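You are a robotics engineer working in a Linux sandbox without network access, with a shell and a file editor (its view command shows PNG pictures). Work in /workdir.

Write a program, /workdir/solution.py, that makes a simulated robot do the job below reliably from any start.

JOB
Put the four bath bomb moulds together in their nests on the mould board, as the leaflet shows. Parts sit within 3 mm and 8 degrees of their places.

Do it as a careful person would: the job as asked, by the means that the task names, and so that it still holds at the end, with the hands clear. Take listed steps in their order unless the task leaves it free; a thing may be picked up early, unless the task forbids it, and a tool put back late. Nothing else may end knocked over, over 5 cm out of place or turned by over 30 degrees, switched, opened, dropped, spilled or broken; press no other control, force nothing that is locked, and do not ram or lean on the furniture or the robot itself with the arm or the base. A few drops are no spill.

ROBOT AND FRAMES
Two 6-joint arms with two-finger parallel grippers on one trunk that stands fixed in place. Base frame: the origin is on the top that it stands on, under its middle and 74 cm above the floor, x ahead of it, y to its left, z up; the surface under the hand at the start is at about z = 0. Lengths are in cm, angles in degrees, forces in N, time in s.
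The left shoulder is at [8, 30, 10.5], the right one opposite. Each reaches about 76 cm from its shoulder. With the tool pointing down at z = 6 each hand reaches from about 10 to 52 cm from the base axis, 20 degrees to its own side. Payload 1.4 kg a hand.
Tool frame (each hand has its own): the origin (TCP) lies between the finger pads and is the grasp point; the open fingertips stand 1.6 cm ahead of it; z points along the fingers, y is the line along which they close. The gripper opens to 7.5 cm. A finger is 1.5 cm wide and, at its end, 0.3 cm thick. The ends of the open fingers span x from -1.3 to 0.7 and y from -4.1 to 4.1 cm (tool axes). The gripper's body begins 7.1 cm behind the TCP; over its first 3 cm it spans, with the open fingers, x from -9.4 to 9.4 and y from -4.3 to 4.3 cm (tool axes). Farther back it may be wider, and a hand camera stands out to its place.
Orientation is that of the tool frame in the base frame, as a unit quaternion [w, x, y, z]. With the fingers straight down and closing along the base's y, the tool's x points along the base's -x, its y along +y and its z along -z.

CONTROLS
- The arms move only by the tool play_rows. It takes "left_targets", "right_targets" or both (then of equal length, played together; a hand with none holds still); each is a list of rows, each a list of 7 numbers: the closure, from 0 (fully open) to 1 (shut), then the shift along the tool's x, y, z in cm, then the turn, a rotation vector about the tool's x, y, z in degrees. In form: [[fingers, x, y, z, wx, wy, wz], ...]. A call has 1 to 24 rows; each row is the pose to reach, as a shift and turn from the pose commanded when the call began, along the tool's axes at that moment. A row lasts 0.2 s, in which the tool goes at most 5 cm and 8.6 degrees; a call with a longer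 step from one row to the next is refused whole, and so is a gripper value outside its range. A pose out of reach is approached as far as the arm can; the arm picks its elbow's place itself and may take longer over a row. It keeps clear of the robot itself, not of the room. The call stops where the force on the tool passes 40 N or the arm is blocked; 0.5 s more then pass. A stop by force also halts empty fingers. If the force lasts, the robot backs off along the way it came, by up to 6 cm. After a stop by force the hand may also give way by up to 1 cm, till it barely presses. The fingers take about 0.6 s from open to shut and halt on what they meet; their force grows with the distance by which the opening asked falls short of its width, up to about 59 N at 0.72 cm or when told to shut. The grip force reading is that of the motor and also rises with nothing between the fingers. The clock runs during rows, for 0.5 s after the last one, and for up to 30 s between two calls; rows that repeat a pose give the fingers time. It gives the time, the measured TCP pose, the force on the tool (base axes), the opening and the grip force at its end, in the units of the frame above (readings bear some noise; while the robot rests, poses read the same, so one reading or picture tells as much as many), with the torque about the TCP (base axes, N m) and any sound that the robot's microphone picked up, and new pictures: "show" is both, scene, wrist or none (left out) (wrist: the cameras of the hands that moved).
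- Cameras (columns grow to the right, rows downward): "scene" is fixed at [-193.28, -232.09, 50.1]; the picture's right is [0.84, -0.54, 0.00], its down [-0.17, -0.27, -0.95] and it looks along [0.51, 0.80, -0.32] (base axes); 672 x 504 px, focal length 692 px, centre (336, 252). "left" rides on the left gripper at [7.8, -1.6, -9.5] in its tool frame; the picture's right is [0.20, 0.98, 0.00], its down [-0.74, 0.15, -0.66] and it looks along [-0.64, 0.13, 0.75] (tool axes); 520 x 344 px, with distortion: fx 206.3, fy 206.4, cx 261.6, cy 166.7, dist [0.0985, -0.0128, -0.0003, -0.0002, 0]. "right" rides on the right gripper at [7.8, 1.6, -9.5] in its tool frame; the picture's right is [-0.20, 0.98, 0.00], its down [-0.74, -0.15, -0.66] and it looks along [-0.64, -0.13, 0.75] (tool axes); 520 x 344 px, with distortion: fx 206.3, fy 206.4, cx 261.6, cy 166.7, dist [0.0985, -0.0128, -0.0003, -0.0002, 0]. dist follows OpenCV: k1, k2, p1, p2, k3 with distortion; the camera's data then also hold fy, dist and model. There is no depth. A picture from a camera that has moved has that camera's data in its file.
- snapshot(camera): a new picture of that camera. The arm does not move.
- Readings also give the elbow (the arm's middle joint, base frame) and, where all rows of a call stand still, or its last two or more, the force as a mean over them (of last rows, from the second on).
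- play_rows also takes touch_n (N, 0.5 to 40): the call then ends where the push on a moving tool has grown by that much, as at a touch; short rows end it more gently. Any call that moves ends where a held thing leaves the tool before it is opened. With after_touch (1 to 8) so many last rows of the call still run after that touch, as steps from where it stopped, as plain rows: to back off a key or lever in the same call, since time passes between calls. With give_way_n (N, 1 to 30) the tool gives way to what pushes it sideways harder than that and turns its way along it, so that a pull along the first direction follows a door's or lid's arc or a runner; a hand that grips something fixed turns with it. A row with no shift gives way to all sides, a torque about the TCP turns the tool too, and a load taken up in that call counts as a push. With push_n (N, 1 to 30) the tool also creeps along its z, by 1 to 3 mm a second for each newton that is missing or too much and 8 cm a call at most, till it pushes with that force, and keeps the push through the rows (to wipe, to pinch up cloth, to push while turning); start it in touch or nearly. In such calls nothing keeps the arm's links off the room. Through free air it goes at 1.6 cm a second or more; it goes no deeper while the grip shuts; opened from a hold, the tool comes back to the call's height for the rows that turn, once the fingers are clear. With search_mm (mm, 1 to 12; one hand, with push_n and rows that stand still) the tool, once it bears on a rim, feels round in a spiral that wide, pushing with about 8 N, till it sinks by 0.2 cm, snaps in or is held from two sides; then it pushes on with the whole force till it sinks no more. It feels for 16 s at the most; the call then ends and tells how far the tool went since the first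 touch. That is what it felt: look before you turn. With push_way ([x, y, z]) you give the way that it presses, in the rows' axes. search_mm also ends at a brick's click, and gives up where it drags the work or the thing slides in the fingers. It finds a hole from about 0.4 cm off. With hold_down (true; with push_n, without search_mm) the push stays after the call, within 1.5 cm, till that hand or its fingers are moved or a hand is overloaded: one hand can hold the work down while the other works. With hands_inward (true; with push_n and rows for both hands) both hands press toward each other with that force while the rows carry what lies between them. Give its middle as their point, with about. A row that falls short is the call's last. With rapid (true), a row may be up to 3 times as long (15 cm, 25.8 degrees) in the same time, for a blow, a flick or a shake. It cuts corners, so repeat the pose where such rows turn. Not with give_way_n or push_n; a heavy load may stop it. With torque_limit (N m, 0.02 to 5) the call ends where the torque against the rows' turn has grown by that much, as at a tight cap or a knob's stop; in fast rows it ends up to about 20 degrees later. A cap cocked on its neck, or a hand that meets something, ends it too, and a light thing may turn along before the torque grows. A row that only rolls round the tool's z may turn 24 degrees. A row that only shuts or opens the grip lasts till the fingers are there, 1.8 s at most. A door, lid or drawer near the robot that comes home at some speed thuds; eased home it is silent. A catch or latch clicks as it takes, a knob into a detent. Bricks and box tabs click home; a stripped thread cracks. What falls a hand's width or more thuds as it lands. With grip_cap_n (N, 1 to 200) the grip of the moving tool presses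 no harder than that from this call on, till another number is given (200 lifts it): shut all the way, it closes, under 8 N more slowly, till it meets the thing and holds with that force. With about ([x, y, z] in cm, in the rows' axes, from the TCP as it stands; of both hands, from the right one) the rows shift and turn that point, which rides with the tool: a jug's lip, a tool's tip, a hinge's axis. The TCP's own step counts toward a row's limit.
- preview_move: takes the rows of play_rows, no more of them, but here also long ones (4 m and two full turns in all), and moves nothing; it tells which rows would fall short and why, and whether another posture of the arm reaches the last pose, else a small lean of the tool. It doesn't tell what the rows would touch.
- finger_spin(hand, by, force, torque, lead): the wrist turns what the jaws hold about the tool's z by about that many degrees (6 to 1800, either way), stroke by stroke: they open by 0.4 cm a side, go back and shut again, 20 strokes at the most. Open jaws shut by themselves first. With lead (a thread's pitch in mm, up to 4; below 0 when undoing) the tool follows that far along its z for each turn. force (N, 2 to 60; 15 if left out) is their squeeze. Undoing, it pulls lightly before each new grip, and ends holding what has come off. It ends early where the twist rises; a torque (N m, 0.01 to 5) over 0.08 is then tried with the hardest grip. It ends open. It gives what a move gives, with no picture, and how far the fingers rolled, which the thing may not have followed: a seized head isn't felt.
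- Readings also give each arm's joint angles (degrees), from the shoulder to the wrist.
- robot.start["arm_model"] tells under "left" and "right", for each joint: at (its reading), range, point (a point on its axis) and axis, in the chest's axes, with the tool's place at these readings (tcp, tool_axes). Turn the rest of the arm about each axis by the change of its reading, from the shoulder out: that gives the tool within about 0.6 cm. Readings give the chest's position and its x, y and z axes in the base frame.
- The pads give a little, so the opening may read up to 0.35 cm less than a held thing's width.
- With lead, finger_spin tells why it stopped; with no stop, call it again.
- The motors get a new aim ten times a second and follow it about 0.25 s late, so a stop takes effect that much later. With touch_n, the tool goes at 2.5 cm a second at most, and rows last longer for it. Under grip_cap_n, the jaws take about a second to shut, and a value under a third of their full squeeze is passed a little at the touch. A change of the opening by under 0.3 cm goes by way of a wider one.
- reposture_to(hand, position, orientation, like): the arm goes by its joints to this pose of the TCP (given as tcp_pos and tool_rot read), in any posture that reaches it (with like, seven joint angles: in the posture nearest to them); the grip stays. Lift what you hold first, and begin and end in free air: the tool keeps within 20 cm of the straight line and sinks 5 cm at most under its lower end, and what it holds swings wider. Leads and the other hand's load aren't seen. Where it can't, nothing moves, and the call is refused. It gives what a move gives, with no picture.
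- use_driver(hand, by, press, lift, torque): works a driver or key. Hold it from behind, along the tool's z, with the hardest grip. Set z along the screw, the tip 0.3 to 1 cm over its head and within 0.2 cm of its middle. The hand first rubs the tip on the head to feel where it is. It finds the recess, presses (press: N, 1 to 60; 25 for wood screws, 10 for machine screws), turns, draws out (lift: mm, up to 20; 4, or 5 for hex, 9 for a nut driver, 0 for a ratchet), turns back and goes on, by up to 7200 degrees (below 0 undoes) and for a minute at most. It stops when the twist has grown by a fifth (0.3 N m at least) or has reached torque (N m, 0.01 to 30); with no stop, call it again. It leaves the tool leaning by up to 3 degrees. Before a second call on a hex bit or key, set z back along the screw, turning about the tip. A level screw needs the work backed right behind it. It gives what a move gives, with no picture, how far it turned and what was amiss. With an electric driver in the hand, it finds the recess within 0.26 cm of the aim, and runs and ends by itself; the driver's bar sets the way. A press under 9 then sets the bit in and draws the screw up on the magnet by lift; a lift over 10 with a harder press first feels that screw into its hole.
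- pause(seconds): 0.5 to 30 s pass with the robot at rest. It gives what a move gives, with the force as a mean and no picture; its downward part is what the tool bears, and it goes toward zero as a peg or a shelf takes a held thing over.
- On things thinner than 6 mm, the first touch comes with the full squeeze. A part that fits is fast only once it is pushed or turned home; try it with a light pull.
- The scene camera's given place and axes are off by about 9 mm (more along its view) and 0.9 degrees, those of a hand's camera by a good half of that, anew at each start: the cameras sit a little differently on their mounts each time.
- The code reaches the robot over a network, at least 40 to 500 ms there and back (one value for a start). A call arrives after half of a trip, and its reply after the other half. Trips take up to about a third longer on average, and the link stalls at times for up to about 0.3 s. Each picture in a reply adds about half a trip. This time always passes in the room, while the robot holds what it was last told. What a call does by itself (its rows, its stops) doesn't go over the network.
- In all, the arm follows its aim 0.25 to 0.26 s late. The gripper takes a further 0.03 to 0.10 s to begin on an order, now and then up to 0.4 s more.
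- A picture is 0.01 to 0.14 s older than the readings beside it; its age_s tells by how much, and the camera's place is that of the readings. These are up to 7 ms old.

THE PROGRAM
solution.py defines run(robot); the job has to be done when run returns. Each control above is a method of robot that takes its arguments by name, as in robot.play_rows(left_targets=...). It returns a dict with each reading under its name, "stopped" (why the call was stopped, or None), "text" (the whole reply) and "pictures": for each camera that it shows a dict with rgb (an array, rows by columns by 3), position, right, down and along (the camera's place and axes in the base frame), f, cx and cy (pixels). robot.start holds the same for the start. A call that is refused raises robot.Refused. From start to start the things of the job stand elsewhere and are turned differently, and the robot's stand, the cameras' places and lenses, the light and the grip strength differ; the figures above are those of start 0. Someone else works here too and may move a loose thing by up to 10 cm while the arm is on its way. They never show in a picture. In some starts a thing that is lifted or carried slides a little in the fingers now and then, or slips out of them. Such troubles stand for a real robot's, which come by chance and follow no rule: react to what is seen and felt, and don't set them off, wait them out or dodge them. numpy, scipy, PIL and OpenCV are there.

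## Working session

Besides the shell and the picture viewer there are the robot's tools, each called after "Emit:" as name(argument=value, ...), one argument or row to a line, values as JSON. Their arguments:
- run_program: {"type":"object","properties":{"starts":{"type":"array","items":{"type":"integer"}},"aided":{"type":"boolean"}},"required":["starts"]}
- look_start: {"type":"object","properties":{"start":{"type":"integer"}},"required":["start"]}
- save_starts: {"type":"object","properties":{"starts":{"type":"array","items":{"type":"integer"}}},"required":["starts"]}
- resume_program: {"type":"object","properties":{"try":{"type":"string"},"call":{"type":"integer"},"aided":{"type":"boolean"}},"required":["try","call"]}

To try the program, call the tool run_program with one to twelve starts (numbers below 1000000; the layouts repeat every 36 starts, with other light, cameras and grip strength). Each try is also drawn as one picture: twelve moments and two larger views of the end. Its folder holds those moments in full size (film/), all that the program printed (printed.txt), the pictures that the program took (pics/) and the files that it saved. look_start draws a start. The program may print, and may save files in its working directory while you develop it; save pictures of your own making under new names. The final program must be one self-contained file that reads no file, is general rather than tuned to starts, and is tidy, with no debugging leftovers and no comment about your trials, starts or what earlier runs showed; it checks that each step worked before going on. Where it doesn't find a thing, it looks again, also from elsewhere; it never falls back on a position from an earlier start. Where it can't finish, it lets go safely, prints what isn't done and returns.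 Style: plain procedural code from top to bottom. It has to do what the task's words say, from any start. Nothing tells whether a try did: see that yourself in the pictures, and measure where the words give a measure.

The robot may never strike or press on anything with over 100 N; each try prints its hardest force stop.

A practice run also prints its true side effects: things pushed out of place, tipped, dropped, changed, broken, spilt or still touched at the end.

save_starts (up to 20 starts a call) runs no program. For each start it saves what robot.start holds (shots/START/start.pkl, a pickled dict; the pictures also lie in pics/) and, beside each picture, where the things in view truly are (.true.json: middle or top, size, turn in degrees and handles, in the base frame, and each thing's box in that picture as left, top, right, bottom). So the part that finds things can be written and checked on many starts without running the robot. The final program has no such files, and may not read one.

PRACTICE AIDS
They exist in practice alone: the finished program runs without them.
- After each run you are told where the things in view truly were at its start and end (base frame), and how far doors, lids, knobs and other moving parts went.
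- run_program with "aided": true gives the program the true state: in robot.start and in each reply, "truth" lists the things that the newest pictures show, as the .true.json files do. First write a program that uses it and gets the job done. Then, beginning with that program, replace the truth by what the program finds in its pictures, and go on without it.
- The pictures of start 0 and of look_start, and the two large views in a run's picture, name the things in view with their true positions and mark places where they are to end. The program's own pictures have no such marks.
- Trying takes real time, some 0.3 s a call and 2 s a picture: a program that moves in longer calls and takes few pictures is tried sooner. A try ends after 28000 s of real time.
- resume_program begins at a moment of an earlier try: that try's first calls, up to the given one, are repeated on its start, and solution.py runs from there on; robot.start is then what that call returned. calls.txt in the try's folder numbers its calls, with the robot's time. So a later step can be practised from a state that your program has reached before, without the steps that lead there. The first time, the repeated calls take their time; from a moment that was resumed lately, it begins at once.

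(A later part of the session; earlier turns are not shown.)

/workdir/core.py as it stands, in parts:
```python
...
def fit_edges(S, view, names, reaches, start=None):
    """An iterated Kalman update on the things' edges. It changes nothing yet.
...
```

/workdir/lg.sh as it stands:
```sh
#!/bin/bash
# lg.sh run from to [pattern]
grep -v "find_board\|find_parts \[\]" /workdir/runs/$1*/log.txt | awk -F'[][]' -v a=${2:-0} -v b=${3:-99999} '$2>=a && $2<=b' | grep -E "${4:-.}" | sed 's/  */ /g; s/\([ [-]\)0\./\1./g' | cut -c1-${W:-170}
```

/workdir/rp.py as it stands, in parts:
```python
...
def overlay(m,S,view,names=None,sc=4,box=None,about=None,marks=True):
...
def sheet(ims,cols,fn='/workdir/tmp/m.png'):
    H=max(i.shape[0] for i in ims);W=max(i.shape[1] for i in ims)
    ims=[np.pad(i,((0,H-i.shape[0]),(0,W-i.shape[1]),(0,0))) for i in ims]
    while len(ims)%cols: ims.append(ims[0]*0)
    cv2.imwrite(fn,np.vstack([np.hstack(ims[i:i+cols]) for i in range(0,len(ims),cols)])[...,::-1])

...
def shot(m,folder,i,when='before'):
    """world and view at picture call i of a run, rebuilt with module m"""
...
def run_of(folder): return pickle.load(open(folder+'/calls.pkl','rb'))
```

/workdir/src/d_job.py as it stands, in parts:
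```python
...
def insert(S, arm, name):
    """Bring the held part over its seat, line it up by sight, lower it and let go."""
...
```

Emit:
run_program(
  starts=[56,57,59,60,62,64],
  aided=true,
)

```text
start 56: the program ran to its end; ended at 422 s after 191 calls; force stops 0; side effects: none; picture: runs/021_start56/film.png
truly, at the start (base frame, cm): mould board middle [33.4, -19.0, 0.9], turned -90.0 degrees; heart mould sleeve middle [17.8, -51.1, 2.2], turned 127.0 degrees; heart mould plunger middle [16.3, -25.8, 2.7], turned 5.0 degrees; star mould base middle [34.0, -63.4, 0.7], turned -167.0 degrees; star mould sleeve middle [22.7, 19.4, 2.2], turned -117.0 degrees; star mould plunger middle [33.0, 17.9, 2.7], turned -34.0 degrees; round mould plunger middle [45.2, -55.0, 2.7], turned 4.0 degrees; hexagon mould cup middle [29.1, -44.0, 2.6], turned 120.0 degrees; hexagon mould plunger middle [48.3, 9.1, 2.7], turned -160.0 degrees; blue hose plug middle [37.2, 31.5, 4.5], turned -90.0 degrees; red hose plug middle [37.2, 26.0, 4.5], turned -90.0 degrees; blue air hose middle [27.6, 35.5, 1.5]; red air hose middle [24.1, 35.0, 1.1]; blue hose plug middle [37.2, 39.5, 4.5], turned -90.0 degrees; mould leaflet middle [52.9, -19.0, 13.3], turned -90.0 degrees; red hose plug middle [37.2, 44.0, 4.5], turned -90.0 degrees
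truly, at the end (base frame, cm): mould board middle [33.4, -19.0, 0.9], turned -90.0 degrees; heart mould sleeve middle [17.1, -20.7, 1.9], turned -90.0 degrees; heart mould plunger middle [16.2, -26.6, 2.7], turned -10.0 degrees; star mould base middle [37.8, -23.3, 1.9], turned -90.0 degrees; star mould sleeve middle [37.7, -23.4, 3.4], turned -162.0 degrees; round mould plunger middle [45.2, -55.0, 2.7], turned 4.0 degrees; hexagon mould cup middle [29.1, -44.0, 2.6], turned 120.0 degrees; plunger pan middle [32.4, -42.5, 0.6], turned -90.0 degrees; bath bomb press middle [47.1, 48.0, 14.4], turned -90.0 degrees
heart sleeve: practice drop
heart sleeve: the right arm stopped: stopped in row 16 (right hand): the held thing left the tool; the commanded pose is now the measured one
heart sleeve: no grasp brings the heart sleeve to its nest
heart sleeve: no grasp brings the heart sleeve to its nest
heart sleeve: no grasp brings the heart sleeve to its nest
heart sleeve: no grasp brings the heart sleeve to its nest
heart sleeve: no grasp brings the heart sleeve to its nest
heart sleeve: no grasp brings the heart sleeve to its nest
heart sleeve: no grasp brings the heart sleeve to its nest
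heart sleeve: no grasp brings the heart sleeve to its nest
heart sleeve: no grasp brings the heart sleeve to its nest
heart sleeve: no grasp brings the heart sleeve to its nest
heart sleeve: no grasp brings the heart sleeve to its nest
heart sleeve: no grasp brings the heart sleeve to its nest
heart sleeve: no grasp brings the heart sleeve to its nest
heart sleeve: no grasp brings the heart sleeve to its nest
heart sleeve: no grasp brings the heart sleeve to its nest
heart sleeve: no grasp brings the heart sleeve to its nest
heart sleeve: no grasp brings the heart sleeve to its nest
heart sleeve: no grasp brings the heart sleeve to its nest
heart sleeve: no grasp brings the heart sleeve to its nest
heart sleeve: no grasp brings the heart sleeve to its nest
heart sleeve: no grasp brings the heart sleeve to its nest
heart sleeve: no grasp brings the heart sleeve to its nest
heart sleeve: no grasp brings the heart sleeve to its nest
heart sleeve: no grasp brings the heart sleeve to its nest
heart sleeve: no grasp brings the heart sleeve to its nest
heart sleeve: no grasp brings the heart sleeve to its nest
Not in place: heart sleeve, hexagon cup, round cup, hexagon plunger, round plunger, star plunger, heart plunger.
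[176] MOVED heart mould plunger [16.3, -25.8, 2.7] 5.0 -> [16.2, -26.6, 2.7] -10.0 0
[176] STOPPED stopped in row 16 (right hand): the held thing left the tool; the commanded pose is now the measured one
done 3 calls 191 real 632 cpu 117

start 57: the program ran to its end; ended at 668 s after 320 calls; force stops 0; side effects: none; picture: runs/021_start57/film.png
truly, at the start (base frame, cm): mould board middle [33.4, -19.0, 0.9], turned -90.0 degrees; heart mould base middle [12.3, -1.6, 0.7], turned -29.0 degrees; heart mould sleeve middle [11.7, -52.3, 2.2], turned 159.0 degrees; star mould base middle [37.2, -61.9, 0.7], turned -138.0 degrees; star mould sleeve middle [27.6, 19.6, 2.2], turned -115.0 degrees; star mould plunger middle [30.7, 10.1, 3.1], turned 138.0 degrees; round mould plunger middle [19.7, -39.5, 2.7], turned 170.0 degrees; hexagon mould cup middle [38.0, -49.3, 2.6], turned -75.0 degrees; hexagon mould plunger middle [25.1, 1.7, 3.1], turned -94.0 degrees; blue hose plug middle [37.2, 31.5, 4.5], turned -90.0 degrees; red hose plug middle [37.2, 26.0, 4.5], turned -90.0 degrees; blue air hose middle [27.6, 35.5, 1.5]; blue hose plug middle [37.2, 39.5, 4.5], turned -90.0 degrees; red air hose middle [24.1, 35.0, 1.1]; red hose plug middle [37.2, 44.0, 4.5], turned -90.0 degrees; yellow hose plug middle [37.2, 48.5, 4.5], turned -90.0 degrees
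truly, at the end (base frame, cm): mould board middle [33.4, -19.0, 0.9], turned -90.0 degrees; heart mould sleeve middle [37.6, -14.6, 3.4], turned -91.0 degrees; star mould sleeve middle [37.8, -23.5, 3.4], turned -162.0 degrees; star mould plunger middle [30.7, 10.1, 3.1], turned 138.0 degrees; round mould cup middle [29.4, -14.7, 3.4], turned 43.0 degrees; hexagon mould cup middle [29.3, -23.3, 3.4], turned -30.0 degrees; hexagon mould plunger middle [29.3, -23.4, 5.3], turned -150.0 degrees; red air hose middle [24.1, 35.0, 1.1]; plunger pan middle [32.4, -42.5, 0.6], turned -90.0 degrees; blue hose plug middle [37.2, 31.5, 4.5], turned -90.0 degrees; bath bomb press middle [47.1, 48.0, 14.4], turned -90.0 degrees; red hose plug middle [37.2, 26.0, 4.5], turned -90.0 degrees
heart sleeve: practice drop
hexagon cup: practice drop
round plunger: practice drop
round plunger: no grasp brings the round plunger to its nest
round plunger: no grasp brings the round plunger to its nest
round plunger: no grasp brings the round plunger to its nest
round plunger: no grasp brings the round plunger to its nest
round plunger: no grasp brings the round plunger to its nest
round plunger: no grasp brings the round plunger to its nest
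round plunger: no grasp brings the round plunger to its nest
round plunger: no grasp brings the round plunger to its nest
round plunger: no grasp brings the round plunger to its nest
round plunger: no grasp brings the round plunger to its nest
round plunger: no grasp brings the round plunger to its nest
round plunger: no grasp brings the round plunger to its nest
round plunger: no grasp brings the round plunger to its nest
round plunger: no grasp brings the round plunger to its nest
round plunger: no grasp brings the round plunger to its nest
round plunger: no grasp brings the round plunger to its nest
round plunger: no grasp brings the round plunger to its nest
round plunger: no grasp brings the round plunger to its nest
round plunger: no grasp brings the round plunger to its nest
round plunger: no grasp brings the round plunger to its nest
round plunger: no grasp brings the round plunger to its nest
round plunger: no grasp brings the round plunger to its nest
round plunger: no grasp brings the round plunger to its nest
round plunger: no grasp brings the round plunger to its nest
round plunger: no grasp brings the round plunger to its nest
round plunger: no grasp brings the round plunger to its nest
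round plunger: no grasp brings the round plunger to its nest
Not in place: round plunger, star plunger, heart plunger.

done 7 calls 320 real 1097 cpu 251

start 59: the program ran to its end; ended at 972 s after 517 calls; force stops 0; side effects: none; picture: runs/021_start59/film.png
truly, at the start (base frame, cm): mould board middle [33.4, 11.0, 0.9], turned -90.0 degrees; heart mould base middle [33.8, 28.6, 1.1], turned -23.0 degrees; heart mould sleeve middle [26.0, -28.7, 2.2], turned -45.0 degrees; heart mould plunger middle [26.7, -12.3, 3.1], turned -20.0 degrees; star mould base middle [17.3, -21.6, 0.7], turned 139.0 degrees; star mould sleeve middle [50.6, 43.5, 2.2], turned -114.0 degrees; star mould plunger middle [18.5, 44.7, 2.7], turned 110.0 degrees; round mould cup middle [38.0, 41.3, 2.6], turned -90.0 degrees; round mould plunger middle [15.7, 9.6, 2.7], turned 31.0 degrees; hexagon mould cup middle [35.2, -19.8, 2.6], turned -173.0 degrees; hexagon mould plunger middle [16.0, 24.3, 2.7], turned -26.0 degrees; sleeve pan middle [32.4, 34.5, 0.6], turned -90.0 degrees; mould leaflet middle [52.9, 11.0, 13.3], turned -90.0 degrees; plunger pan middle [32.4, -12.5, 0.6], turned -90.0 degrees; red hose plug middle [37.2, 56.0, 4.5], turned -90.0 degrees; blue hose plug middle [37.2, 61.5, 4.5], turned -90.0 degrees
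truly, at the end (base frame, cm): mould board middle [33.4, 11.0, 0.9], turned -90.0 degrees; heart mould sleeve middle [37.6, 15.2, 3.4], turned -89.0 degrees; heart mould plunger middle [37.7, 15.3, 5.3], turned -89.0 degrees; star mould sleeve middle [37.9, 6.7, 3.4], turned -90.0 degrees; star mould plunger middle [37.8, 6.8, 5.3], turned -18.0 degrees; round mould cup middle [29.4, 15.3, 3.4], turned -77.0 degrees; round mould plunger middle [29.4, 15.3, 5.3], turned 28.0 degrees; hexagon mould cup middle [29.4, 6.7, 3.4], turned -31.0 degrees; hexagon mould plunger middle [29.5, 6.7, 5.3], turned -91.0 degrees; red hose plug middle [37.2, 56.0, 4.5], turned -90.0 degrees; red air hose middle [24.1, 65.0, 1.1]; blue air hose middle [27.6, 65.5, 1.5]; blue hose plug middle [37.2, 61.5, 4.5], turned -90.0 degrees; sleeve pan middle [32.4, 34.5, 0.6], turned -90.0 degrees; blue hose plug middle [37.2, 69.5, 4.5], turned -90.0 degrees; red hose plug middle [37.2, 74.0, 4.5], turned -90.0 degrees
star base: practice drop
hexagon cup: practice drop
round cup: practice drop
hexagon plunger: practice drop
All four moulds are put together.

done 10 calls 517 real 1322 cpu 110

start 60: the program ran to its end; ended at 957 s after 456 calls; force stops 0; side effects: none; picture: runs/021_start60/film.png
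truly, at the start (base frame, cm): mould board middle [33.4, -19.0, 0.9], turned -90.0 degrees; heart mould base middle [15.7, -6.8, 0.7], turned -72.0 degrees; heart mould sleeve middle [11.5, -51.0, 2.2], turned 125.0 degrees; heart mould plunger middle [27.3, -34.3, 3.1], turned 155.0 degrees; star mould base middle [32.8, -48.2, 1.1], turned -15.0 degrees; star mould sleeve middle [27.6, 21.0, 2.2], turned -58.0 degrees; round mould cup middle [25.5, 6.5, 2.6], turned -84.0 degrees; round mould plunger middle [53.0, -47.9, 2.7], turned -124.0 degrees; hexagon mould cup middle [35.1, -61.5, 2.2], turned -77.0 degrees; hexagon mould plunger middle [18.4, -22.9, 2.7], turned -106.0 degrees; blue hose plug middle [37.2, 31.5, 4.5], turned -90.0 degrees; red hose plug middle [37.2, 26.0, 4.5], turned -90.0 degrees; blue air hose middle [27.6, 35.5, 1.5]; red air hose middle [24.1, 35.0, 1.1]; blue hose plug middle [37.2, 39.5, 4.5], turned -90.0 degrees; mould leaflet middle [52.9, -19.0, 13.3], turned -90.0 degrees
truly, at the end (base frame, cm): mould board middle [33.4, -19.0, 0.9], turned -90.0 degrees; heart mould sleeve middle [37.5, -14.7, 3.4], turned -90.0 degrees; heart mould plunger middle [37.6, -14.7, 5.3], turned -90.0 degrees; star mould base middle [37.6, -23.2, 1.9], turned 54.0 degrees; star mould sleeve middle [37.8, -23.4, 3.4], turned -90.0 degrees; star mould plunger middle [37.6, -23.4, 5.3], turned 126.0 degrees; round mould cup middle [29.4, -14.8, 3.4], turned -124.0 degrees; round mould plunger middle [29.4, -14.8, 5.3], turned -94.0 degrees; hexagon mould cup middle [29.4, -23.2, 3.4], turned -29.0 degrees; hexagon mould plunger middle [29.4, -23.2, 5.3], turned -88.0 degrees; red air hose middle [24.1, 35.0, 1.1]; plunger pan middle [32.4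, -42.5, 0.6], turned -90.0 degrees; bath bomb press middle [47.1, 48.0, 14.4], turned -90.0 degrees
hexagon cup: practice drop
round cup: practice drop
round cup: the right arm stopped: stopped in row 7 (right hand): the held thing left the tool; the commanded pose is now the measured one
hexagon plunger: practice drop
heart plunger: practice drop
All four moulds are put together.
[245] STOPPED stopped in row 7 (right hand): the held thing left the tool; the commanded pose is now the measured one
done 10 calls 456 real 1275 cpu 111

start 62: the program ran to its end; ended at 875 s after 521 calls; force stops 0; side effects: none; picture: runs/021_start62/film.png
truly, at the start (base frame, cm): mould board middle [32.6, -29.4, 0.9], turned -90.0 degrees; heart mould base middle [47.3, 1.3, 0.7], turned -128.0 degrees; heart mould sleeve middle [12.5, -43.0, 2.2], turned 42.0 degrees; heart mould plunger middle [52.4, -57.2, 2.7], turned 37.0 degrees; star mould base middle [37.5, -60.4, 1.1], turned 174.0 degrees; star mould sleeve middle [28.6, 10.2, 2.2], turned -2.0 degrees; star mould plunger middle [10.9, 1.0, 2.7], turned 9.0 degrees; round mould cup middle [8.6, -14.0, 2.2], turned -135.0 degrees; round mould plunger middle [17.9, -56.2, 2.7], turned -139.0 degrees; hexagon mould cup middle [21.9, -69.2, 2.2], turned -175.0 degrees; hexagon mould plunger middle [34.5, -10.7, 3.1], turned -91.0 degrees; blue hose plug middle [37.2, 29.5, 4.5], turned -90.0 degrees; red hose plug middle [37.2, 34.0, 4.5], turned -90.0 degrees; blue air hose middle [27.6, 25.5, 1.5]; mould leaflet middle [52.9, -29.0, 13.3], turned -90.0 degrees; blue hose plug middle [37.2, 21.5, 4.5], turned -90.0 degrees
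truly, at the end (base frame, cm): mould board middle [32.6, -29.4, 0.9], turned -90.0 degrees; heart mould sleeve middle [36.8, -25.2, 3.4], turned -91.0 degrees; star mould base middle [36.7, -33.9, 1.9], turned 125.0 degrees; star mould sleeve middle [37.0, -33.7, 3.4], turned -91.0 degrees; round mould cup middle [28.6, -25.1, 3.4], turned -134.0 degrees; round mould plunger middle [28.6, -25.1, 5.3], turned -80.0 degrees; hexagon mould cup middle [28.5, -33.8, 3.4], turned -151.0 degrees; plunger pan middle [32.3, -50.0, 0.6], turned -89.0 degrees; bath bomb press middle [47.1, 38.0, 14.4], turned -90.0 degrees; mould leaflet middle [52.9, -29.0, 13.3], turned -90.0 degrees
star base: lost sight of the star base
star base: practice drop
star sleeve: practice drop
heart sleeve: the right arm stopped: it fell short
heart sleeve: practice drop
All four moulds are put together.
[66] MOVED star mould base [37.5, -60.4, 1.1] 174.0 -> [34.8, -57.4, 1.1] 77.0 0
[66] MOVED plunger pan [32.4, -52.5, 0.6] -90.0 -> [32.3, -50.0, 0.6] -89.0 0
[291] MOVED round mould plunger [17.9, -56.2, 2.7] -139.0 -> [18.4, -56.3, 2.7] -140.0 0
[293] MOVED round mould plunger [18.4, -56.3, 2.7] -
done 10 calls 521 real 1262 cpu 104

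start 64: the program ran to its end; ended at 1601 s after 792 calls; force stops 0; side effects: none; picture: runs/021_start64/film.png
truly, at the start (base frame, cm): mould board middle [31.7, 3.2, 0.9], turned -91.0 degrees; heart mould base middle [17.4, 33.9, 0.7], turned -151.0 degrees; heart mould sleeve middle [28.1, -27.8, 2.6], turned -79.0 degrees; heart mould plunger middle [37.8, -15.1, 3.1], turned -141.0 degrees; star mould base middle [41.7, -38.9, 0.7], turned -119.0 degrees; star mould sleeve middle [26.9, 31.3, 2.6], turned -65.0 degrees; star mould plunger middle [13.5, 6.0, 2.7], turned 179.0 degrees; round mould cup middle [38.0, 31.3, 2.6], turned -90.0 degrees; round mould plunger middle [18.3, -39.4, 2.7], turned -175.0 degrees; hexagon mould cup middle [13.0, -16.8, 2.2], turned -53.0 degrees; hexagon mould plunger middle [13.9, 19.4, 2.7], turned 60.0 degrees; sleeve pan middle [32.4, 24.5, 0.6], turned -90.0 degrees; plunger pan middle [32.2, -21.9, 0.6], turned -91.0 degrees; red hose plug middle [37.2, 46.0, 4.5], turned -90.0 degrees; blue hose plug middle [37.2, 51.5, 4.5], turned -90.0 degrees; blue air hose middle [27.6, 55.5, 1.5]
truly, at the end (base frame, cm): mould board middle [31.7, 3.5, 0.9], turned -89.0 degrees; heart mould sleeve middle [35.9, 7.9, 3.4], turned -88.0 degrees; heart mould plunger middle [35.9, 7.9, 5.3], turned -89.0 degrees; star mould sleeve middle [36.1, -0.8, 3.4], turned -89.0 degrees; star mould plunger middle [36.1, -0.8, 5.3], turned -89.0 degrees; round mould cup middle [27.7, 7.8, 3.4], turned -119.0 degrees; round mould plunger middle [27.7, 7.8, 5.3], turned -86.0 degrees; hexagon mould cup middle [27.8, -0.8, 3.4], turned -29.0 degrees; hexagon mould plunger middle [27.8, -0.8, 5.3], turned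 31.0 degrees; red air hose middle [24.1, 55.0, 1.1]; blue air hose middle [27.6, 55.5, 1.5]; red hose plug middle [37.2, 46.0, 4.5], turned -90.0 degrees; blue hose plug middle [37.2, 51.5, 4.5], turned -90.0 degrees; sleeve pan middle [32.4, 24.5, 0.6], turned -90.0 degrees; bath bomb press middle [47.1, 68.0, 14.4], turned -90.0 degrees; plunger pan middle [30.8, -16.4, 0.6], turned -88.0 degrees
star base: practice drop
star base: lost sight of the star base
star base: lost sight of the star base
heart base: the left arm stopped: stopped in row 10 (left hand): the held thing left the tool; the commanded pose is now the measured one
round plunger: practice drop
star plunger: practice drop
star plunger: lost sight of the star plunger
star plunger: lost sight of the star plunger
star plunger: lost sight of the star plunger
star plunger: lost sight of the star plunger
star plunger: lost sight of the star plunger
star plunger: lost sight of the star plunger
star plunger: lost sight of the star plunger
star plunger: lost sight of the star plunger
star plunger: lost sight of the star plunger
All four moulds are put together.
[86] MOVED heart mould sleeve [28.1, -27.8, 2.6] -79.0 -> [29.0, -25.5, 2.6] -76.0 0
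[86] MOVED heart mould plunger [37.8, -15.1, 3.1] -141.0 -> [38.2, -12.5, 3.1] -137.0 0
[86] MOVED plunger pan [32.2, -21.9, 0.6] -91.0 -> [33.1, -19.2, 0.6] -86.0 0
[99] MOVED heart mould sleeve [29.0, -25.5, 2.6] 
done 10 calls 792 real 2260 cpu 281
```

```bash
cd /workdir && export OMP_NUM_THREADS=1 OPENBLAS_NUM_THREADS=1; python3 chk.py runs/021_start5[67] runs/021_start6[24] | grep -v "SEARCH\|no grasp" | cut -c1-230
```

```text
runs/021_start56 Fmax (5.7, 113) | stab 0.05/0.0/0 heab 0.12/0.0/-1 stas 0.03/0.0/0 heas 21.39/-3.1/0 T90 hexc 20.68/-0.8/30 rouc 18.96/-1.2/-0 hexp 37.53/-2.6/-10 roup 43.31/-2.6/0 stap 41.36/-2.6/-16 heap 24.51/-2.6/80
   [147] PRACTICE DROP heart sleeve [ 21.32 -45.87 9.49]
   [150] TROUBLE Trouble('practice drop') 7 ['put_in_place', 'advance', 'insert', 'hover', 'travel', 'follow', 'play']
   [164] STANCE True ('table', array([ 17.86, -53.8 , 2.89]), array([ .34, -.94, .02]), 89) s1 heas 106/25 | s1 heas 115/34 | s2 heas 108/34 truth {'centre': [18.2, -53.8, 2.5], 'yaw': -160.0, 
   [165] PLAN heart sleeve right cost 6.04 slack 0 polar [-63.59 26.65 2.69 -6.82 -16.03 -.92] theta 73 direct False
   [174] RELEASE 3.1257862524333264 (array([31.93, 3.66, 1.38]), 30, array([52.55, 43.57, 3.15, 6.39, 43.26, -.25]))
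   [176] MOVED heart mould plunger [16.3, -25.8, 2.7] 5.0 -> [16.2, -26.6, 2.7] -10.0 0
   [176] STOPPED stopped in row 16 (right hand): the held thing left the tool; the commanded pose is now the measured one
   [176] TROUBLE Trouble('the right arm stopped: stopped in row 16 (right hand): the held thing left the tool; the commanded pose is now the measured one') 7 ['put_in_place', 'advance', 'put_aw
   [189] STANCE True ('table', array([ 16.26, -20.77, 2.02]), array([1., ., .]), 90) s1 heas 85/27 | s1 heas 83/73 | s3 heas 84/42 truth {'centre': [17.1, -20.7, 1.9], 'yaw': -90.0, 'tilt': 90}
   guard 0 pushes 4
runs/021_start57 Fmax (5.6, 112) | stab 0.05/0.0/0 heab 0.03/0.0/-1 stas 0.14/0.0/0 heas 0.09/0.0/-1 hexc 0.09/0.0/0 rouc 0.04/0.0/0 hexp 0.12/0.0/-0 roup 5.42/-2.8/0 T107 stap 34.22/-2.2/12 heap 18.09/-2.6/-106
   [144] PRACTICE DROP heart sleeve [ 27.31 -39.02 9.62]
   [147] TROUBLE Trouble('practice drop') 7 ['put_in_place', 'advance', 'insert', 'hover', 'travel', 'follow', 'play']
   [160] STANCE True ('table', array([ 26.63, -39.75, 2.28]), array([.01, .05, 1. ]), 3) s1 heas 91/73 | s3 heas 115/77 | s1 heas 108/89 truth {'centre': [26.1, -40.2, 2.6], 'yaw': -147.0, 'til
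   [196] PRACTICE DROP hexagon cup [ 35.67 -35.35 7.8 ]
   [199] TROUBLE Trouble('practice drop') 7 ['put_in_place', 'advance', 'insert', 'hover', 'travel', 'follow', 'play']
   [214] STANCE True ('table', array([ 34.63, -41. , 2.65]), array([ .03, -.01, 1. ]), 1) s0 hexc 107/12 | s0 hexc 108/12 | s3 hexc 120/17 truth {'centre': [33.8, -41.4, 2.6], 'yaw': -51.0, 'ti
   [302] PRACTICE DROP round plunger [ 31.12 -19.09 10.75]
   [305] TROUBLE Trouble('practice drop') 7 ['put_in_place', 'advance', 'insert', 'hover', 'travel', 'follow', 'play']
   [319] STANCE True ('table', array([ 34.41, -17.33, 3.13]), array([ .79, .55, -.26]), 105) s0 roup 32/31 | s1 roup 119/25 | s1 roup 62/41 truth {'centre': [33.8, -17.8, 3.1], 'yaw': 61.0, 'ti
   guard 0 pushes 12
runs/021_start62 Fmax (13.2, 290) | stab 0.13/0.0/-1 heab 0.11/0.0/-1 T2 stas 0.02/0.0/-1 heas 0.11/0.0/-1 hexc 0.12/0.0/-1 rouc 0.04/0.0/-0 hexp 0.08/0.0/-1 roup 0.04/0.0/0 stap 0.05/0.0/0 heap 0.13/0.0/-1
   moved plunger pan [32.4, -52.5, 0.6] [32.3, -50.0, 0.6]
   [66] MOVED star mould base [37.5, -60.4, 1.1] 174.0 -> [34.8, -57.4, 1.1] 77.0 0
   [66] MOVED plunger pan [32.4, -52.5, .6] -90.0 -> [32.3, -50.0, .6] -89.0 0
   [68] TROUBLE Lost('star base') 3 ['put_in_place', 'advance', 'pick']
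   [83] PRACTICE DROP star base [ 37.39 -47.82 6.35]
   [86] TROUBLE Trouble('practice drop') 7 ['put_in_place', 'advance', 'insert', 'hover', 'travel', 'follow', 'play']
   [101] STANCE True ('table', array([ 35. , -53.77, 1.08]), array([-.02, .02, 1. ]), 2) s3 stab 88/73 | s0 stab 88/71 | s3 stab 89/94 truth {'centre': [34.0, -54.3, 1.1], 'yaw': 76.0, 'tilt': 
   [167] PRACTICE DROP star sleeve [34.17 -4.66 8.57]
   [170] TROUBLE Trouble('practice drop') 7 ['put_in_place', 'advance', 'insert', 'hover', 'travel', 'follow', 'play']
   [183] STANCE True ('table', array([30.38, -.38, 2.86]), array([ .01, -.01, 1. ]), 1) s3 stas 143/16 | s0 stas 120/16 | s0 stas 119/17 truth {'centre': [30.5, -.9, 2.6], 'yaw': -22.0, 'tilt':
   [226] TEXT right hand out of reach, approached as far as the arm can: row 2 (row 2: the arm would meet the robot's body; short by .7 cm and .0 degrees)
   [226] TROUBLE Trouble('the right arm stopped: it fell short') 6 ['put_in_place', 'advance', 'pick', 'creep', 'play', 'play']
   [262] RELEASE .46227397300397416 (array([ 28. , -51.54, .1 ]), 0, array([-44.9 , 31.3 , 3.83, 64.24, -1. , .52]))
   [263] PRACTICE DROP heart sleeve [ 18.14 -50.12 6.49]
   [266] TROUBLE Trouble('practice drop') 6 ['put_in_place', 'advance', 'put_away', 'travel', 'follow', 'play']
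   [280] STANCE True ('table', array([ 14.95, -53.31, 2.38]), array([-.29, -.96, .02]), 89) s3 heas 108/67 | s2 heas 97/73 | s1 heas 105/92 truth {'centre': [14.1, -53.5, 1.9], 'yaw': -18.0, 't
   [282] PLAN heart sleeve right cost 14.33 slack 0 polar [-70.59 24.41 3.3 -31.09 -7.48 32.08] theta 80 direct False
   [291] MOVED round mould plunger [17.9, -56.2, 2.7] -139.0 -> [18.4, -56.3, 2.7] -140.0 0
   [293] MOVED round mould plunger [18.4, -56.3, 2.7] -140.0 -> [18.9, -56.4, 2.7] -141.0 0
   [294] RELEASE 3.3978016611937583 (array([ 13.75, -62.74, 1.35]), 30, array([-77.3 , 33.56, 3.91, 29.82, 49.55, .58]))
   [472] PLAN heart plunger right cost 3.87 slack 0 polar [-29.03 53.34 6.1 36.15 28.03 .03] theta 28 direct False
   [480] RELEASE .23433222251170605 (array([28. , -5.04, .1 ]), 0, array([ 49.18, 32.62, 5.99, -19.77, 27.85, -.02]))
   guard 29 pushes 26
runs/021_start64 Fmax (7.8, 648) | stab 0.32/0.0/-36 T180 heab 0.05/0.0/0 stas 0.09/0.0/0 heas 0.05/0.0/1 hexc 0.10/0.0/0 rouc 0.13/0.0/0 hexp 0.10/0.0/-0 roup 0.13/0.0/0 stap 0.14/0.0/0 heap 0.05/0.0/0
   moved mould board [31.7, 3.2, 0.9] [31.7, 3.5, 0.9]
   moved plunger pan [32.2, -21.9, 0.6] [30.8, -16.4, 0.6]
   [62] PRACTICE DROP star base [ 40.19 -17.72 8.2 ]
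   [65] TROUBLE Trouble('practice drop') 7 ['put_in_place', 'advance', 'insert', 'hover', 'travel', 'follow', 'play']
   [77] STANCE True ('table', array([ 34.07, -26.13, .91]), array([-.04, . , 1. ]), 3) s0 stab 83/26 | s0 stab 70/31 | s0 stab 70/37 truth {'centre': [33.3, -27.0, 1.1], 'yaw': -86.0, 'tilt': 1
   LOW [80] find_parts [('stab', array([ 38.92, -27.91, .36]), 'err [ .97 1.3 -.04 -34.34]')] s0 stab 84/88 | s130 stab 85/50
   [86] MOVED heart mould sleeve [28.1, -27.8, 2.6] -79.0 -> [29.0, -25.5, 2.6] -76.0 0
   [86] MOVED heart mould plunger [37.8, -15.1, 3.1] -141.0 -> [38.2, -12.5, 3.1] -137.0 0
   [86] MOVED plunger pan [32.2, -21.9, .6] -91.0 -> [33.1, -19.2, .6] -86.0 0
   [88] TROUBLE Lost('star base') 3 ['put_in_place', 'advance', 'pick']
   [99] MOVED heart mould sleeve [29.0, -25.5, 2.6] -76.0 -> [26.3, -23.0, 2.6] -80.0 0
   [99] MOVED heart mould plunger [38.2, -12.5, 3.1] -137.0 -> [36.4, -10.7, 3.1] -140.0 0
   [99] MOVED plunger pan [33.1, -19.2, .6] -86.0 -> [30.7, -16.7, .6] -88.0 0
   [101] TROUBLE Lost('star base') 3 ['put_in_place', 'advance', 'pick']
   [115] STANCE True ('table', array([ 38.54, -23.06, 1.08]), array([.01, .02, 1. ]), 1) s4 stab 88/78 | s2 stab 63/93 | s2 stab 88/79 truth {'centre': [37.7, -24.2, 1.1], 'yaw': -91.0, 'tilt':
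   [158] PLAN heart base left cost 4.65 slack 0 polar [ 21.74 11.17 2.58 -93.53 20.77 -8.57] theta 22 direct True
   [166] MOVED heart mould base [17.4, 33.9, .7] -151.0 -> [17.5, 32.7, .8] -125.0 1
   LOW [170] load heart base w 4.10 s5 heab 58/39 | s5 heab 46/39 | s5 heab 59/27
   [171] STOPPED stopped in row 10 (left hand): the held thing left the tool; the commanded pose is now the measured one
   [171] TROUBLE Trouble('the left arm stopped: stopped in row 10 (left hand): the held thing left the tool; the commanded pose is now the measured one') 8 ['put_in_place', 'advance', 'insert',
   [187] STANCE True ('table', array([20.38, 37.5 , 1.02]), array([-.13, .39, .91]), 24) s0 heab 82/43 | s2 heab 81/38 | s0 heab 72/52 truth {'centre': [22.3, 36.6, 1.2], 'yaw': 148.0, 'tilt': 
   LOW [248] find_parts [('heas', array([ 27.16, -21.67, .14]), 'err [ .76 1.03 -.26 1.81]')] s4 heas 100/61 | s2 heas 101/53 | s668 heas 105/39
   [373] PRACTICE DROP round plunger [ 32.82 -25.63 8.58]
   [376] TROUBLE Trouble('practice drop') 7 ['put_in_place', 'advance', 'insert', 'hover', 'travel', 'follow', 'play']
   [390] STANCE True ('table', array([ 37.28, -35.47, 1.8 ]), array([ .95, -.09, -.31]), 108) s0 roup 145/11 | s1 roup 150/22 | s1 roup 104/36 truth {'centre': [36.3, -36.4, 1.9], 'yaw': 99.0, 
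   [392] PLAN round plunger right cost 12.90 slack 0 polar [-9.75 33.43 1.91 3.51 1.97 1.81] theta 110 direct False
   [401] RELEASE 10.315782025980123 (array([13.14, -9.56, 2.48]), 90, array([68.94, 25.83, 3.06, -6.71, 19. , -. ]))
   [413] PLAN round plunger left cost 3.38 slack 0 polar [-74.59 36.49 3. -45.47 35. -.21] theta 55 direct False
   [415] PLAN round plunger left cost 5.00 slack 0 polar [-73.24 36.41 2.13 -42.45 38.72 -.99] theta 69 direct False
   [423] RELEASE 1.9369581367223068 (array([26.99, 22.11, .95]), 21, array([-24.16, 22.22, 5.65, 84.28, -47.16, .35]))
   [478] PRACTICE DROP star plunger [35.08 .24 9.74]
   [481] TROUBLE Trouble('practice drop') 7 ['put_in_place', 'advance', 'insert', 'hover', 'travel', 'follow', 'play']
   [494] STANCE True ('table', array([30.42, 4.33, 3.38]), array([-.59, .75, -.3 ]), 108) s2 stap 133/30 | s3 stap 124/41 | s0 stap 86/27 truth {'centre': [31.1, 3.4, 3.3], 'yaw': -134.0, 'tilt
   [496] PLAN star plunger left cost 7.95 slack .3 polar [-46.1 33.2 3.36 -5.9 30.61 .87] theta 77 direct False
   [497] TROUBLE Lost('star plunger') 4 ['put_in_place', 'advance', 'pick', 'see_part']
   [511] STANCE True ('table', array([30.63, 4.55, 3.08]), array([-.59, .75, -.29]), 107) s2 stap 47/36 | s1 stap 128/40 | s1 stap 121/29 truth {'centre': [31.1, 3.4, 3.3], 'yaw': -134.0, 'tilt
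   [513] PLAN star plunger left cost 8.79 slack .6 polar [-45.54 33.11 3.02 -6.57 37.97 .69] theta 69 direct False
   [514] TROUBLE Lost('star plunger') 4 ['put_in_place', 'advance', 'pick', 'see_part']
   [528] STANCE True ('table', array([30.66, 4.65, 3.14]), array([-.59, .75, -.29]), 107) s0 stap 47/27 | s1 stap 128/32 | s1 stap 115/41 truth {'centre': [31.1, 3.4, 3.3], 'yaw': -134.0, 'tilt
   [530] PLAN star plunger left cost 10.55 slack .6 polar [-45.38 33.06 3.08 -6.93 38.04 .84] theta 69 direct False
   [531] TROUBLE Lost('star plunger') 4 ['put_in_place', 'advance', 'pick', 'see_part']
   [543] STANCE True ('table', array([30.36, 4.28, 3.39]), array([-.59, .75, -.29]), 107) s0 stap 136/32 | s1 stap 121/33 | s1 stap 88/25 truth {'centre': [31.1, 3.4, 3.3], 'yaw': -134.0, 'tilt
   [545] PLAN star plunger left cost 12.86 slack .3 polar [-46.2 33.11 3.34 -6.15 37.7 1.21] theta 69 direct False
   [546] TROUBLE Lost('star plunger') 4 ['put_in_place', 'advance', 'pick', 'see_part']
   [557] STANCE True ('table', array([30.61, 4.42, 3.14]), array([-.59, .76, -.28]), 106) s0 stap 67/34 | s1 stap 131/38 | s0 stap 86/18 truth {'centre': [31.1, 3.4, 3.3], 'yaw': -134.0, 'tilt'
   [559] PLAN star plunger left cost 6.58 slack .6 polar [-45.65 33.2 3.11 -5.96 37.17 -1.99] theta 69 direct False
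   [560] TROUBLE Lost('star plunger') 4 ['put_in_place', 'advance', 'pick', 'see_part']
   [572] STANCE True ('table', array([30.37, 4.28, 3.4 ]), array([-.59, .76, -.29]), 107) s1 stap 127/22 | s1 stap 117/38 | s0 stap 78/19 truth {'centre': [31.1, 3.4, 3.3], 'yaw': -134.0, 'tilt
   [574] PLAN star plunger left cost 10.02 slack .3 polar [-46.12 33.13 3.34 -5.15 38.01 -2.62] theta 69 direct False
   [575] TROUBLE Lost('star plunger') 4 ['put_in_place', 'advance', 'pick', 'see_part']
   [589] STANCE True ('table', array([30.65, 4.66, 3.12]), array([-.59, .75, -.3 ]), 108) s1 stap 46/32 | s2 stap 130/42 | s1 stap 120/30 truth {'centre': [31.1, 3.4, 3.3], 'yaw': -134.0, 'tilt
   [591] PLAN star plunger left cost 14.78 slack .6 polar [-45.38 33.05 3.03 -7.09 38.59 1.05] theta 69 direct False
   [592] TROUBLE Lost('star plunger') 4 ['put_in_place', 'advance', 'pick', 'see_part']
   [604] STANCE True ('table', array([30.39, 4.32, 3.37]), array([-.59, .75, -.28]), 107) s2 stap 120/50 | s1 stap 94/47 | s4 stap 63/49 truth {'centre': [31.1, 3.4, 3.3], 'yaw': -134.0, 'tilt'
   [606] PLAN star plunger left cost 16.93 slack .3 polar [-46.13 33.1 3.32 -6.22 37.51 1.17] theta 69 direct False
   [607] TROUBLE Lost('star plunger') 4 ['put_in_place', 'advance', 'pick', 'see_part']
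   [618] STANCE True ('table', array([30.59, 4.43, 3.13]), array([-.59, .76, -.28]), 106) s2 stap 73/32 | s4 stap 115/47 | s0 stap 94/25 truth {'centre': [31.1, 3.4, 3.3], 'yaw': -134.0, 'tilt'
   [620] PLAN star plunger left cost 18.58 slack .6 polar [-45.73 33.17 3.09 -7.22 37.46 1.61] theta 69 direct False
   [621] TROUBLE Lost('star plunger') 4 ['put_in_place', 'advance', 'pick', 'see_part']
   [635] STANCE True ('table', array([30.7 , 4.77, 3.2 ]), array([-.59, .75, -.3 ]), 107) s0 stap 50/26 | s1 stap 128/37 | s1 stap 118/29 truth {'centre': [31.1, 3.4, 3.3], 'yaw': -134.0, 'tilt
   [640] PLAN star plunger right cost 16.49 slack .6 polar [56.33 43.04 3.17 72.28 32.66 -.92] theta 140 direct False
   [651] MOVED hexagon mould plunger [27.6, -.9, 5.3] 31.0 -> [27.2, -1.2, 5.6] 30.0 7
   [652] RELEASE 10.407070015584644 (array([15.55, 9.61, 2.51]), 90, array([76.82, 44.66, 3. , 5.54, 48.5 , . ]))
   [653] MOVED hexagon mould cup [27.4, -1.0, 3.7] -30.0 -> [27.8, -.8, 3.4] -29.0 0
   [653] MOVED hexagon mould plunger [27.2, -1.2, 5.6] 30.0 -> [27.8, -.8, 5.3] 31.0 0
   [693] PLAN star plunger right cost 12.50 slack 0 polar [76.9 44.99 3.13 5.58 19.91 -5.83] theta 110 direct False
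   [699] PLAN star plunger left cost 5.05 slack 0 polar [-52.38 18.56 2.06 -50.33 39.56 -.87] theta 62 direct False
   [708] RELEASE 1.7205560011243337 (array([27. , 22.1 , .84]), 21, array([-23.66, 22.23, 5.65, 82.21, -41.74, -.41]))
   guard 41 pushes 28
```

```bash
cd /workdir && export OMP_NUM_THREADS=1; W=200 ./lg.sh 021_start62 55 82; rm -f tmp/m.png; cat > tmp/g2.py <<'E'
import sys; sys.path.insert(0,'/workdir')
import numpy as np, core as m, rp
ims=[]
D=rp.run_of('runs/021_start62')
print([i for i in D['shots'] if 55<i<82])
for i in range(60,70):
    n,k,r=D['calls'][i-1]; print(i,n[:4],r.get('right_tcp_pos'),r.get('right_contact_force'),r.get('right_grip_width'))
ii=[i for i in D['shots'] if 55<i<82][:4]
for i in ii:
    S,v=rp.shot(m,'runs/021_start62',i,'after')
    ims.append(rp.overlay(m,S,v,['star base'],sc=1))
rp.sheet(ims,2)
E
python3 tmp/g2.py
```

```text
[55] find_parts ['heap', 'stab'] 
[58] find_parts ['heas', 'roup'] 
[58] leaflet True (array([ 43.11, -28.04]), np.float64(1.7))
[61] PLAN star base right cost .29 slack 0 polar [-42.26 43.93 2.84 19.37 21. .02] theta 21 direct True
[62] find_parts [('stab', array([ 38.59, -59.58, .48]), 'err [1.08 .67 .08 1.13]')] s1 stab 87/98 | s0 stab 87/98
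[64] obs err [1.07 .67 .08 1.13] s0 stab 87/93
[66] MOVED star mould base [37.5, -60.4, 1.1] 174.0 -> [34.8, -57.4, 1.1] 77.0 0
[66] MOVED plunger pan [32.4, -52.5, .6] -90.0 -> [32.3, -50.0, .6] -89.0 0
[68] TROUBLE Lost('star base') 3 ['put_in_place', 'advance', 'pick']
[69] SEARCH
[72] find_parts ['heap', 'hexc', 'stab'] 
[74] PLAN star base right cost .40 slack 0 polar [-42.54 39.25 2.77 30.58 21. -.01] theta 21 direct True
[75] find_parts [('stab', array([ 35.93, -56.76, .46]), 'err [.98 .67 .06 .93]')] s2 stab 85/90 | s3 stab 85/92
[77] obs err [.98 .68 .05 .88] s1 stab 84/90
[82] load star base w 4.55 s0 stab 74/87 | s0 stab 74/82
[58, 62, 64, 72, 75, 77]
60 play [29.47, -61.15, 9.8] [1.6, -2.4, 1.7] 6.99
61 play [36.44, -59.7, 6.17] [-0.5, 0.8, 0.5] 6.99
62 play [36.5, -59.63, 6.16] [-0.9, 1.2, -0.2] 6.99
63 play [37.36, -59.62, 4.22] [-0.2, 0.3, 0.4] 6.99
64 play [37.36, -59.62, 4.22] [0.5, -0.2, 1.0] 6.99
65 play [37.46, -59.9, 2.74] [0.2, 0.2, -0.1] 6.99
66 play [37.61, -60.25, 2.93] [-0.2, -0.4, 0.4] 0.0
67 play [37.61, -60.25, 2.92] [-0.4, 0.0, 1.3] 0.0
68 play [37.42, -60.01, 2.55] [-0.3, -0.4, 0.3] 6.96
69 play [36.85, -59.8, 5.43] [-0.3, -0.3, -0.1] 6.96
```

View /workdir/tmp/m.png

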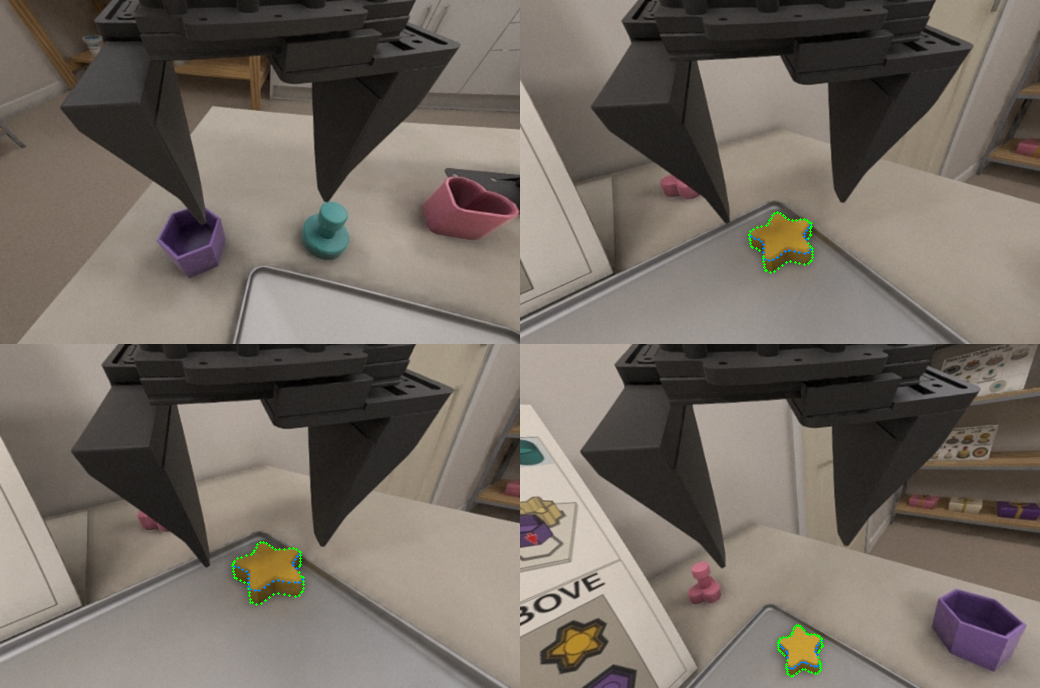

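```bash
cd /workdir && export OMP_NUM_THREADS=1; rm -f tmp/m.png; cat > tmp/g2.py <<'E'
import sys; sys.path.insert(0,'/workdir')
import numpy as np, core as m, rp
ims=[]
for F,lo,hi,n in (('021_start56',176,190,'heart sleeve'),('021_start57',305,320,'round plunger'),('021_start64',490,497,'star plunger')):
  D=rp.run_of('runs/'+F)
  ii=[i for i in D['shots'] if lo<i<=hi][-2:]
  print(ii)
  last=rp.shot(m,'runs/'+F,ii[-1],'after')[0]
  for i in ii:
    S,v=rp.shot(m,'runs/'+F,i,'after')
    if n not in S.things: S.things,S.state=last.things,last.state
    ims.append(rp.overlay(m,S,v,[n],sc=2,box=380,about=n))
rp.sheet(ims,3)
E
python3 tmp/g2.py; W=200 ./lg.sh 021_start64 494 498;  W=200 ./lg.sh 021_start56 165 178
```

```text
[187, 189]
[316, 319]
[494, 497]
[494] stray [30.17 6.78 2. ] reach 26 area 5 whole .22
[494] STANCE True ('table', array([30.42, 4.33, 3.38]), array([-.59, .75, -.3 ]), 108) s2 stap 133/30 | s3 stap 124/41 | s0 stap 86/27 truth {'centre': [31.1, 3.4, 3.3], 'yaw': -134.0, 'tilt': 108}
[496] PLAN star plunger left cost 7.95 slack .3 polar [-46.1 33.2 3.36 -5.9 30.61 .87] theta 77 direct False
[497] TROUBLE Lost('star plunger') 4 ['put_in_place', 'advance', 'pick', 'see_part']
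[497] SEARCH
[165] PLAN heart sleeve right cost 6.04 slack 0 polar [-63.59 26.65 2.69 -6.82 -16.03 -.92] theta 73 direct False
[169] obs err [-1.27 2.3 3.08 .56] s3 heas 113/97
[174] load heart sleeve w 5.42 s0 heas 99/97 | s0 heas 99/97
[174] RELEASE 3.1257862524333264 (array([31.93, 3.66, 1.38]), 30, array([52.55, 43.57, 3.15, 6.39, 43.26, -.25]))
[176] MOVED heart mould plunger [16.3, -25.8, 2.7] 5.0 -> [16.2, -26.6, 2.7] -10.0 0
[176] STOPPED stopped in row 16 (right hand): the held thing left the tool; the commanded pose is now the measured one
[176] TROUBLE Trouble('the right arm stopped: stopped in row 16 (right hand): the held thing left the tool; the commanded pose is now the measured one') 7 ['put_in_place', 'advance', 'put_away', 'trav
[177] SEARCHTraceback (most recent call last):
  File "/workdir/tmp/g2.py", line 12, in <module>
    ims.append(rp.overlay(m,S,v,[n],sc=2,box=380,about=n))
               ~~~~~~~~~~^^^^^^^^^^^^^^^^^^^^^^^^^^^^^^^^
  File "/workdir/rp.py", line 50, in overlay
    c=m.pixels(view.arm.lens,m.apply(m.in_camera(S,view,about),[(0,0,1.5)]))[0]*sc
                                     ~~~~~~~~~~~^^^^^^^^^^^^^^
  File "/workdir/core.py", line 585, in in_camera
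    if S.things[name].on == view.arm.hand:
       ~~~~~~~~^^^^^^
KeyError: 'star plunger'
```

View /workdir/tmp/m.png

```text
The path /workdir/tmp/m.png does not exist. Please provide a valid path.
```

```bash
cd /workdir && export OMP_NUM_THREADS=1; rm -f tmp/m.png; cat > tmp/g2.py <<'E'
import sys; sys.path.insert(0,'/workdir')
import numpy as np, core as m, rp
ims=[]
for F,ii,j,w,n in (('021_start56',(187,189),189,'after','heart sleeve'),('021_start57',(316,319),319,'after','round plunger'),('021_start64',(494,497),497,'before','star plunger')):
  D=rp.run_of('runs/'+F)
  last=rp.shot(m,'runs/'+F,j,w)[0]
  for i in ii:
    S,v=rp.shot(m,'runs/'+F,i,'before')
    S.things,S.state=last.things,last.state
    ims.append(rp.overlay(m,S,v,[n],sc=2,box=380,about=n))
    print(i,S.things[n].on,m.fit_edges(S,v,[n],(5,3,3,2,2)).fits)
rp.sheet(ims,3)
E
python3 tmp/g2.py
```

```text
187 table {'heart sleeve': (84, 0.9047619047619048)}
189 table {'heart sleeve': (90, 0.8777777777777778)}
316 table {'round plunger': (139, 0.5899280575539568)}
319 table {'round plunger': (70, 0.6285714285714286)}
494 table {'star plunger': (69, 0.6521739130434783)}
497 table {'star plunger': (36, 0.8888888888888888)}
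```

View /workdir/tmp/m.png

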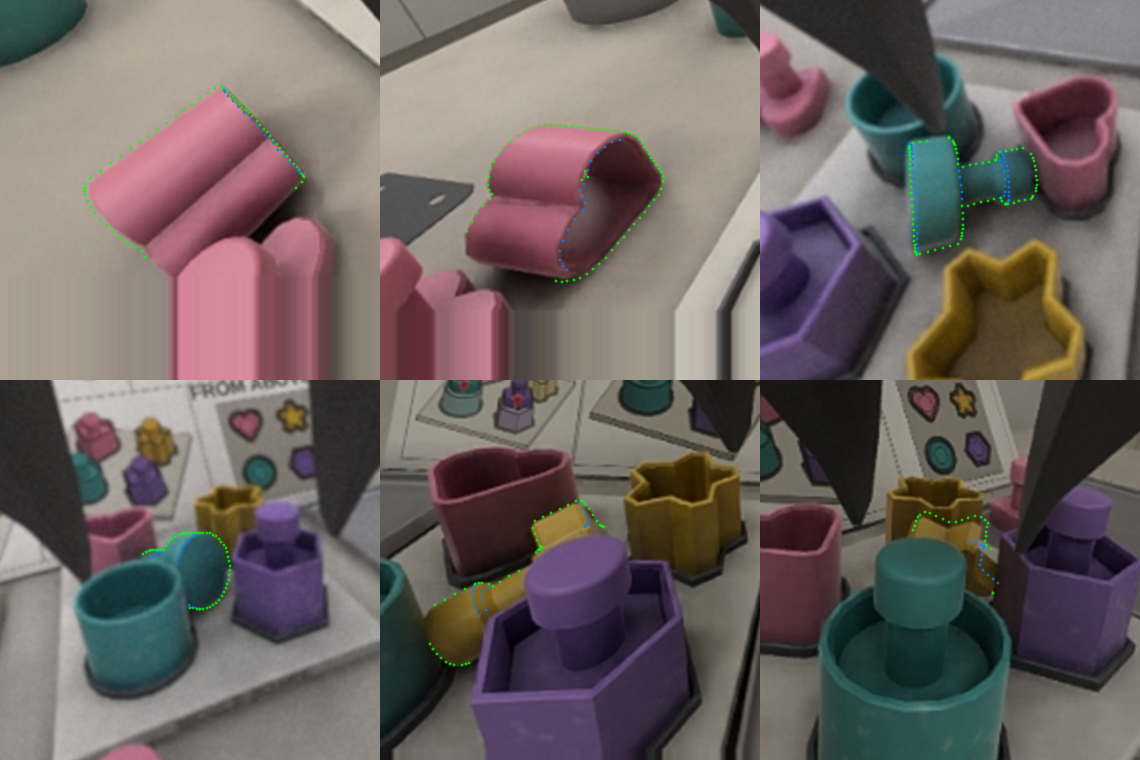

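```bash
cd /workdir && export OMP_NUM_THREADS=1; rm -f tmp/m.png; cat > tmp/g2.py <<'E'
import sys; sys.path.insert(0,'/workdir')
import numpy as np, core as m, rp, cv2
ims=[]
D=rp.run_of('runs/021_start64')
for i in sorted(D['shots']):
    sh=D['shots'][i]; t=sh['truth'].get('star mould base')
    if t and 50<i<150: print(i,sh['by'],t['centre'],t.get('tilt'),end='; ')
print([t for t in D['start']['truth'] if 'pan' in t['name']])
E
python3 tmp/g2.py
```

```text
53 see_part [41.7, -38.9, 0.7] 0; 55 pick [41.7, -38.9, 0.7] 0; 61 pick [41.7, -38.8, 2.7] 0; 69 search [33.3, -27.0, 1.1] 180; 71 examine [33.3, -27.0, 1.1] 180; 73 examine [33.3, -27.0, 1.1] 180; 75 examine [33.3, -27.0, 1.1] 180; 77 examine [33.3, -27.0, 1.1] 180; 80 see_part [38.1, -29.2, 1.1] 180; 82 see_part [38.1, -29.2, 1.1] 180; 84 pick [38.1, -29.2, 1.1] 180; 92 search [40.4, -26.7, 1.1] 180; 95 see_part [40.4, -26.7, 1.1] 180; 97 pick [40.4, -26.7, 1.1] 180; 105 search [37.7, -24.2, 1.1] 180; 107 examine [37.7, -24.2, 1.1] 180; 109 examine [37.7, -24.2, 1.1] 180; 112 examine [37.7, -24.2, 1.1] 180; 115 examine [37.7, -24.2, 1.1] 180; 119 see_part [37.7, -24.2, 1.1] 180; 121 pick [37.7, -24.2, 1.1] 180; 126 pick [38.1, -24.2, 3.2] 180; 128 see_work [36.0, -1.0, 6.7] 179; 130 see_work [36.0, -0.7, 3.6] 179; 132 see_work [36.0, -0.8, 2.7] 179; 135 see_work [35.9, -0.8, 2.6] 179; 137 see_work [35.9, -0.7, 1.9] 179; 141 see_part [35.9, -0.7, 1.9] 180; [{'name': 'sleeve pan', 'centre': [32.4, 24.5, 0.6], 'size': [21.5, 20.0, 1.1], 'yaw': -90.0, 'tilt': 0, 'foot_top_z': [0.0, 1.1]}, {'name': 'plunger pan', 'centre': [32.2, -21.9, 0.6], 'size': [21.5, 20.0, 1.1], 'yaw': -91.0, 'tilt': 0, 'foot_top_z': [0.0, 1.1]}]
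```

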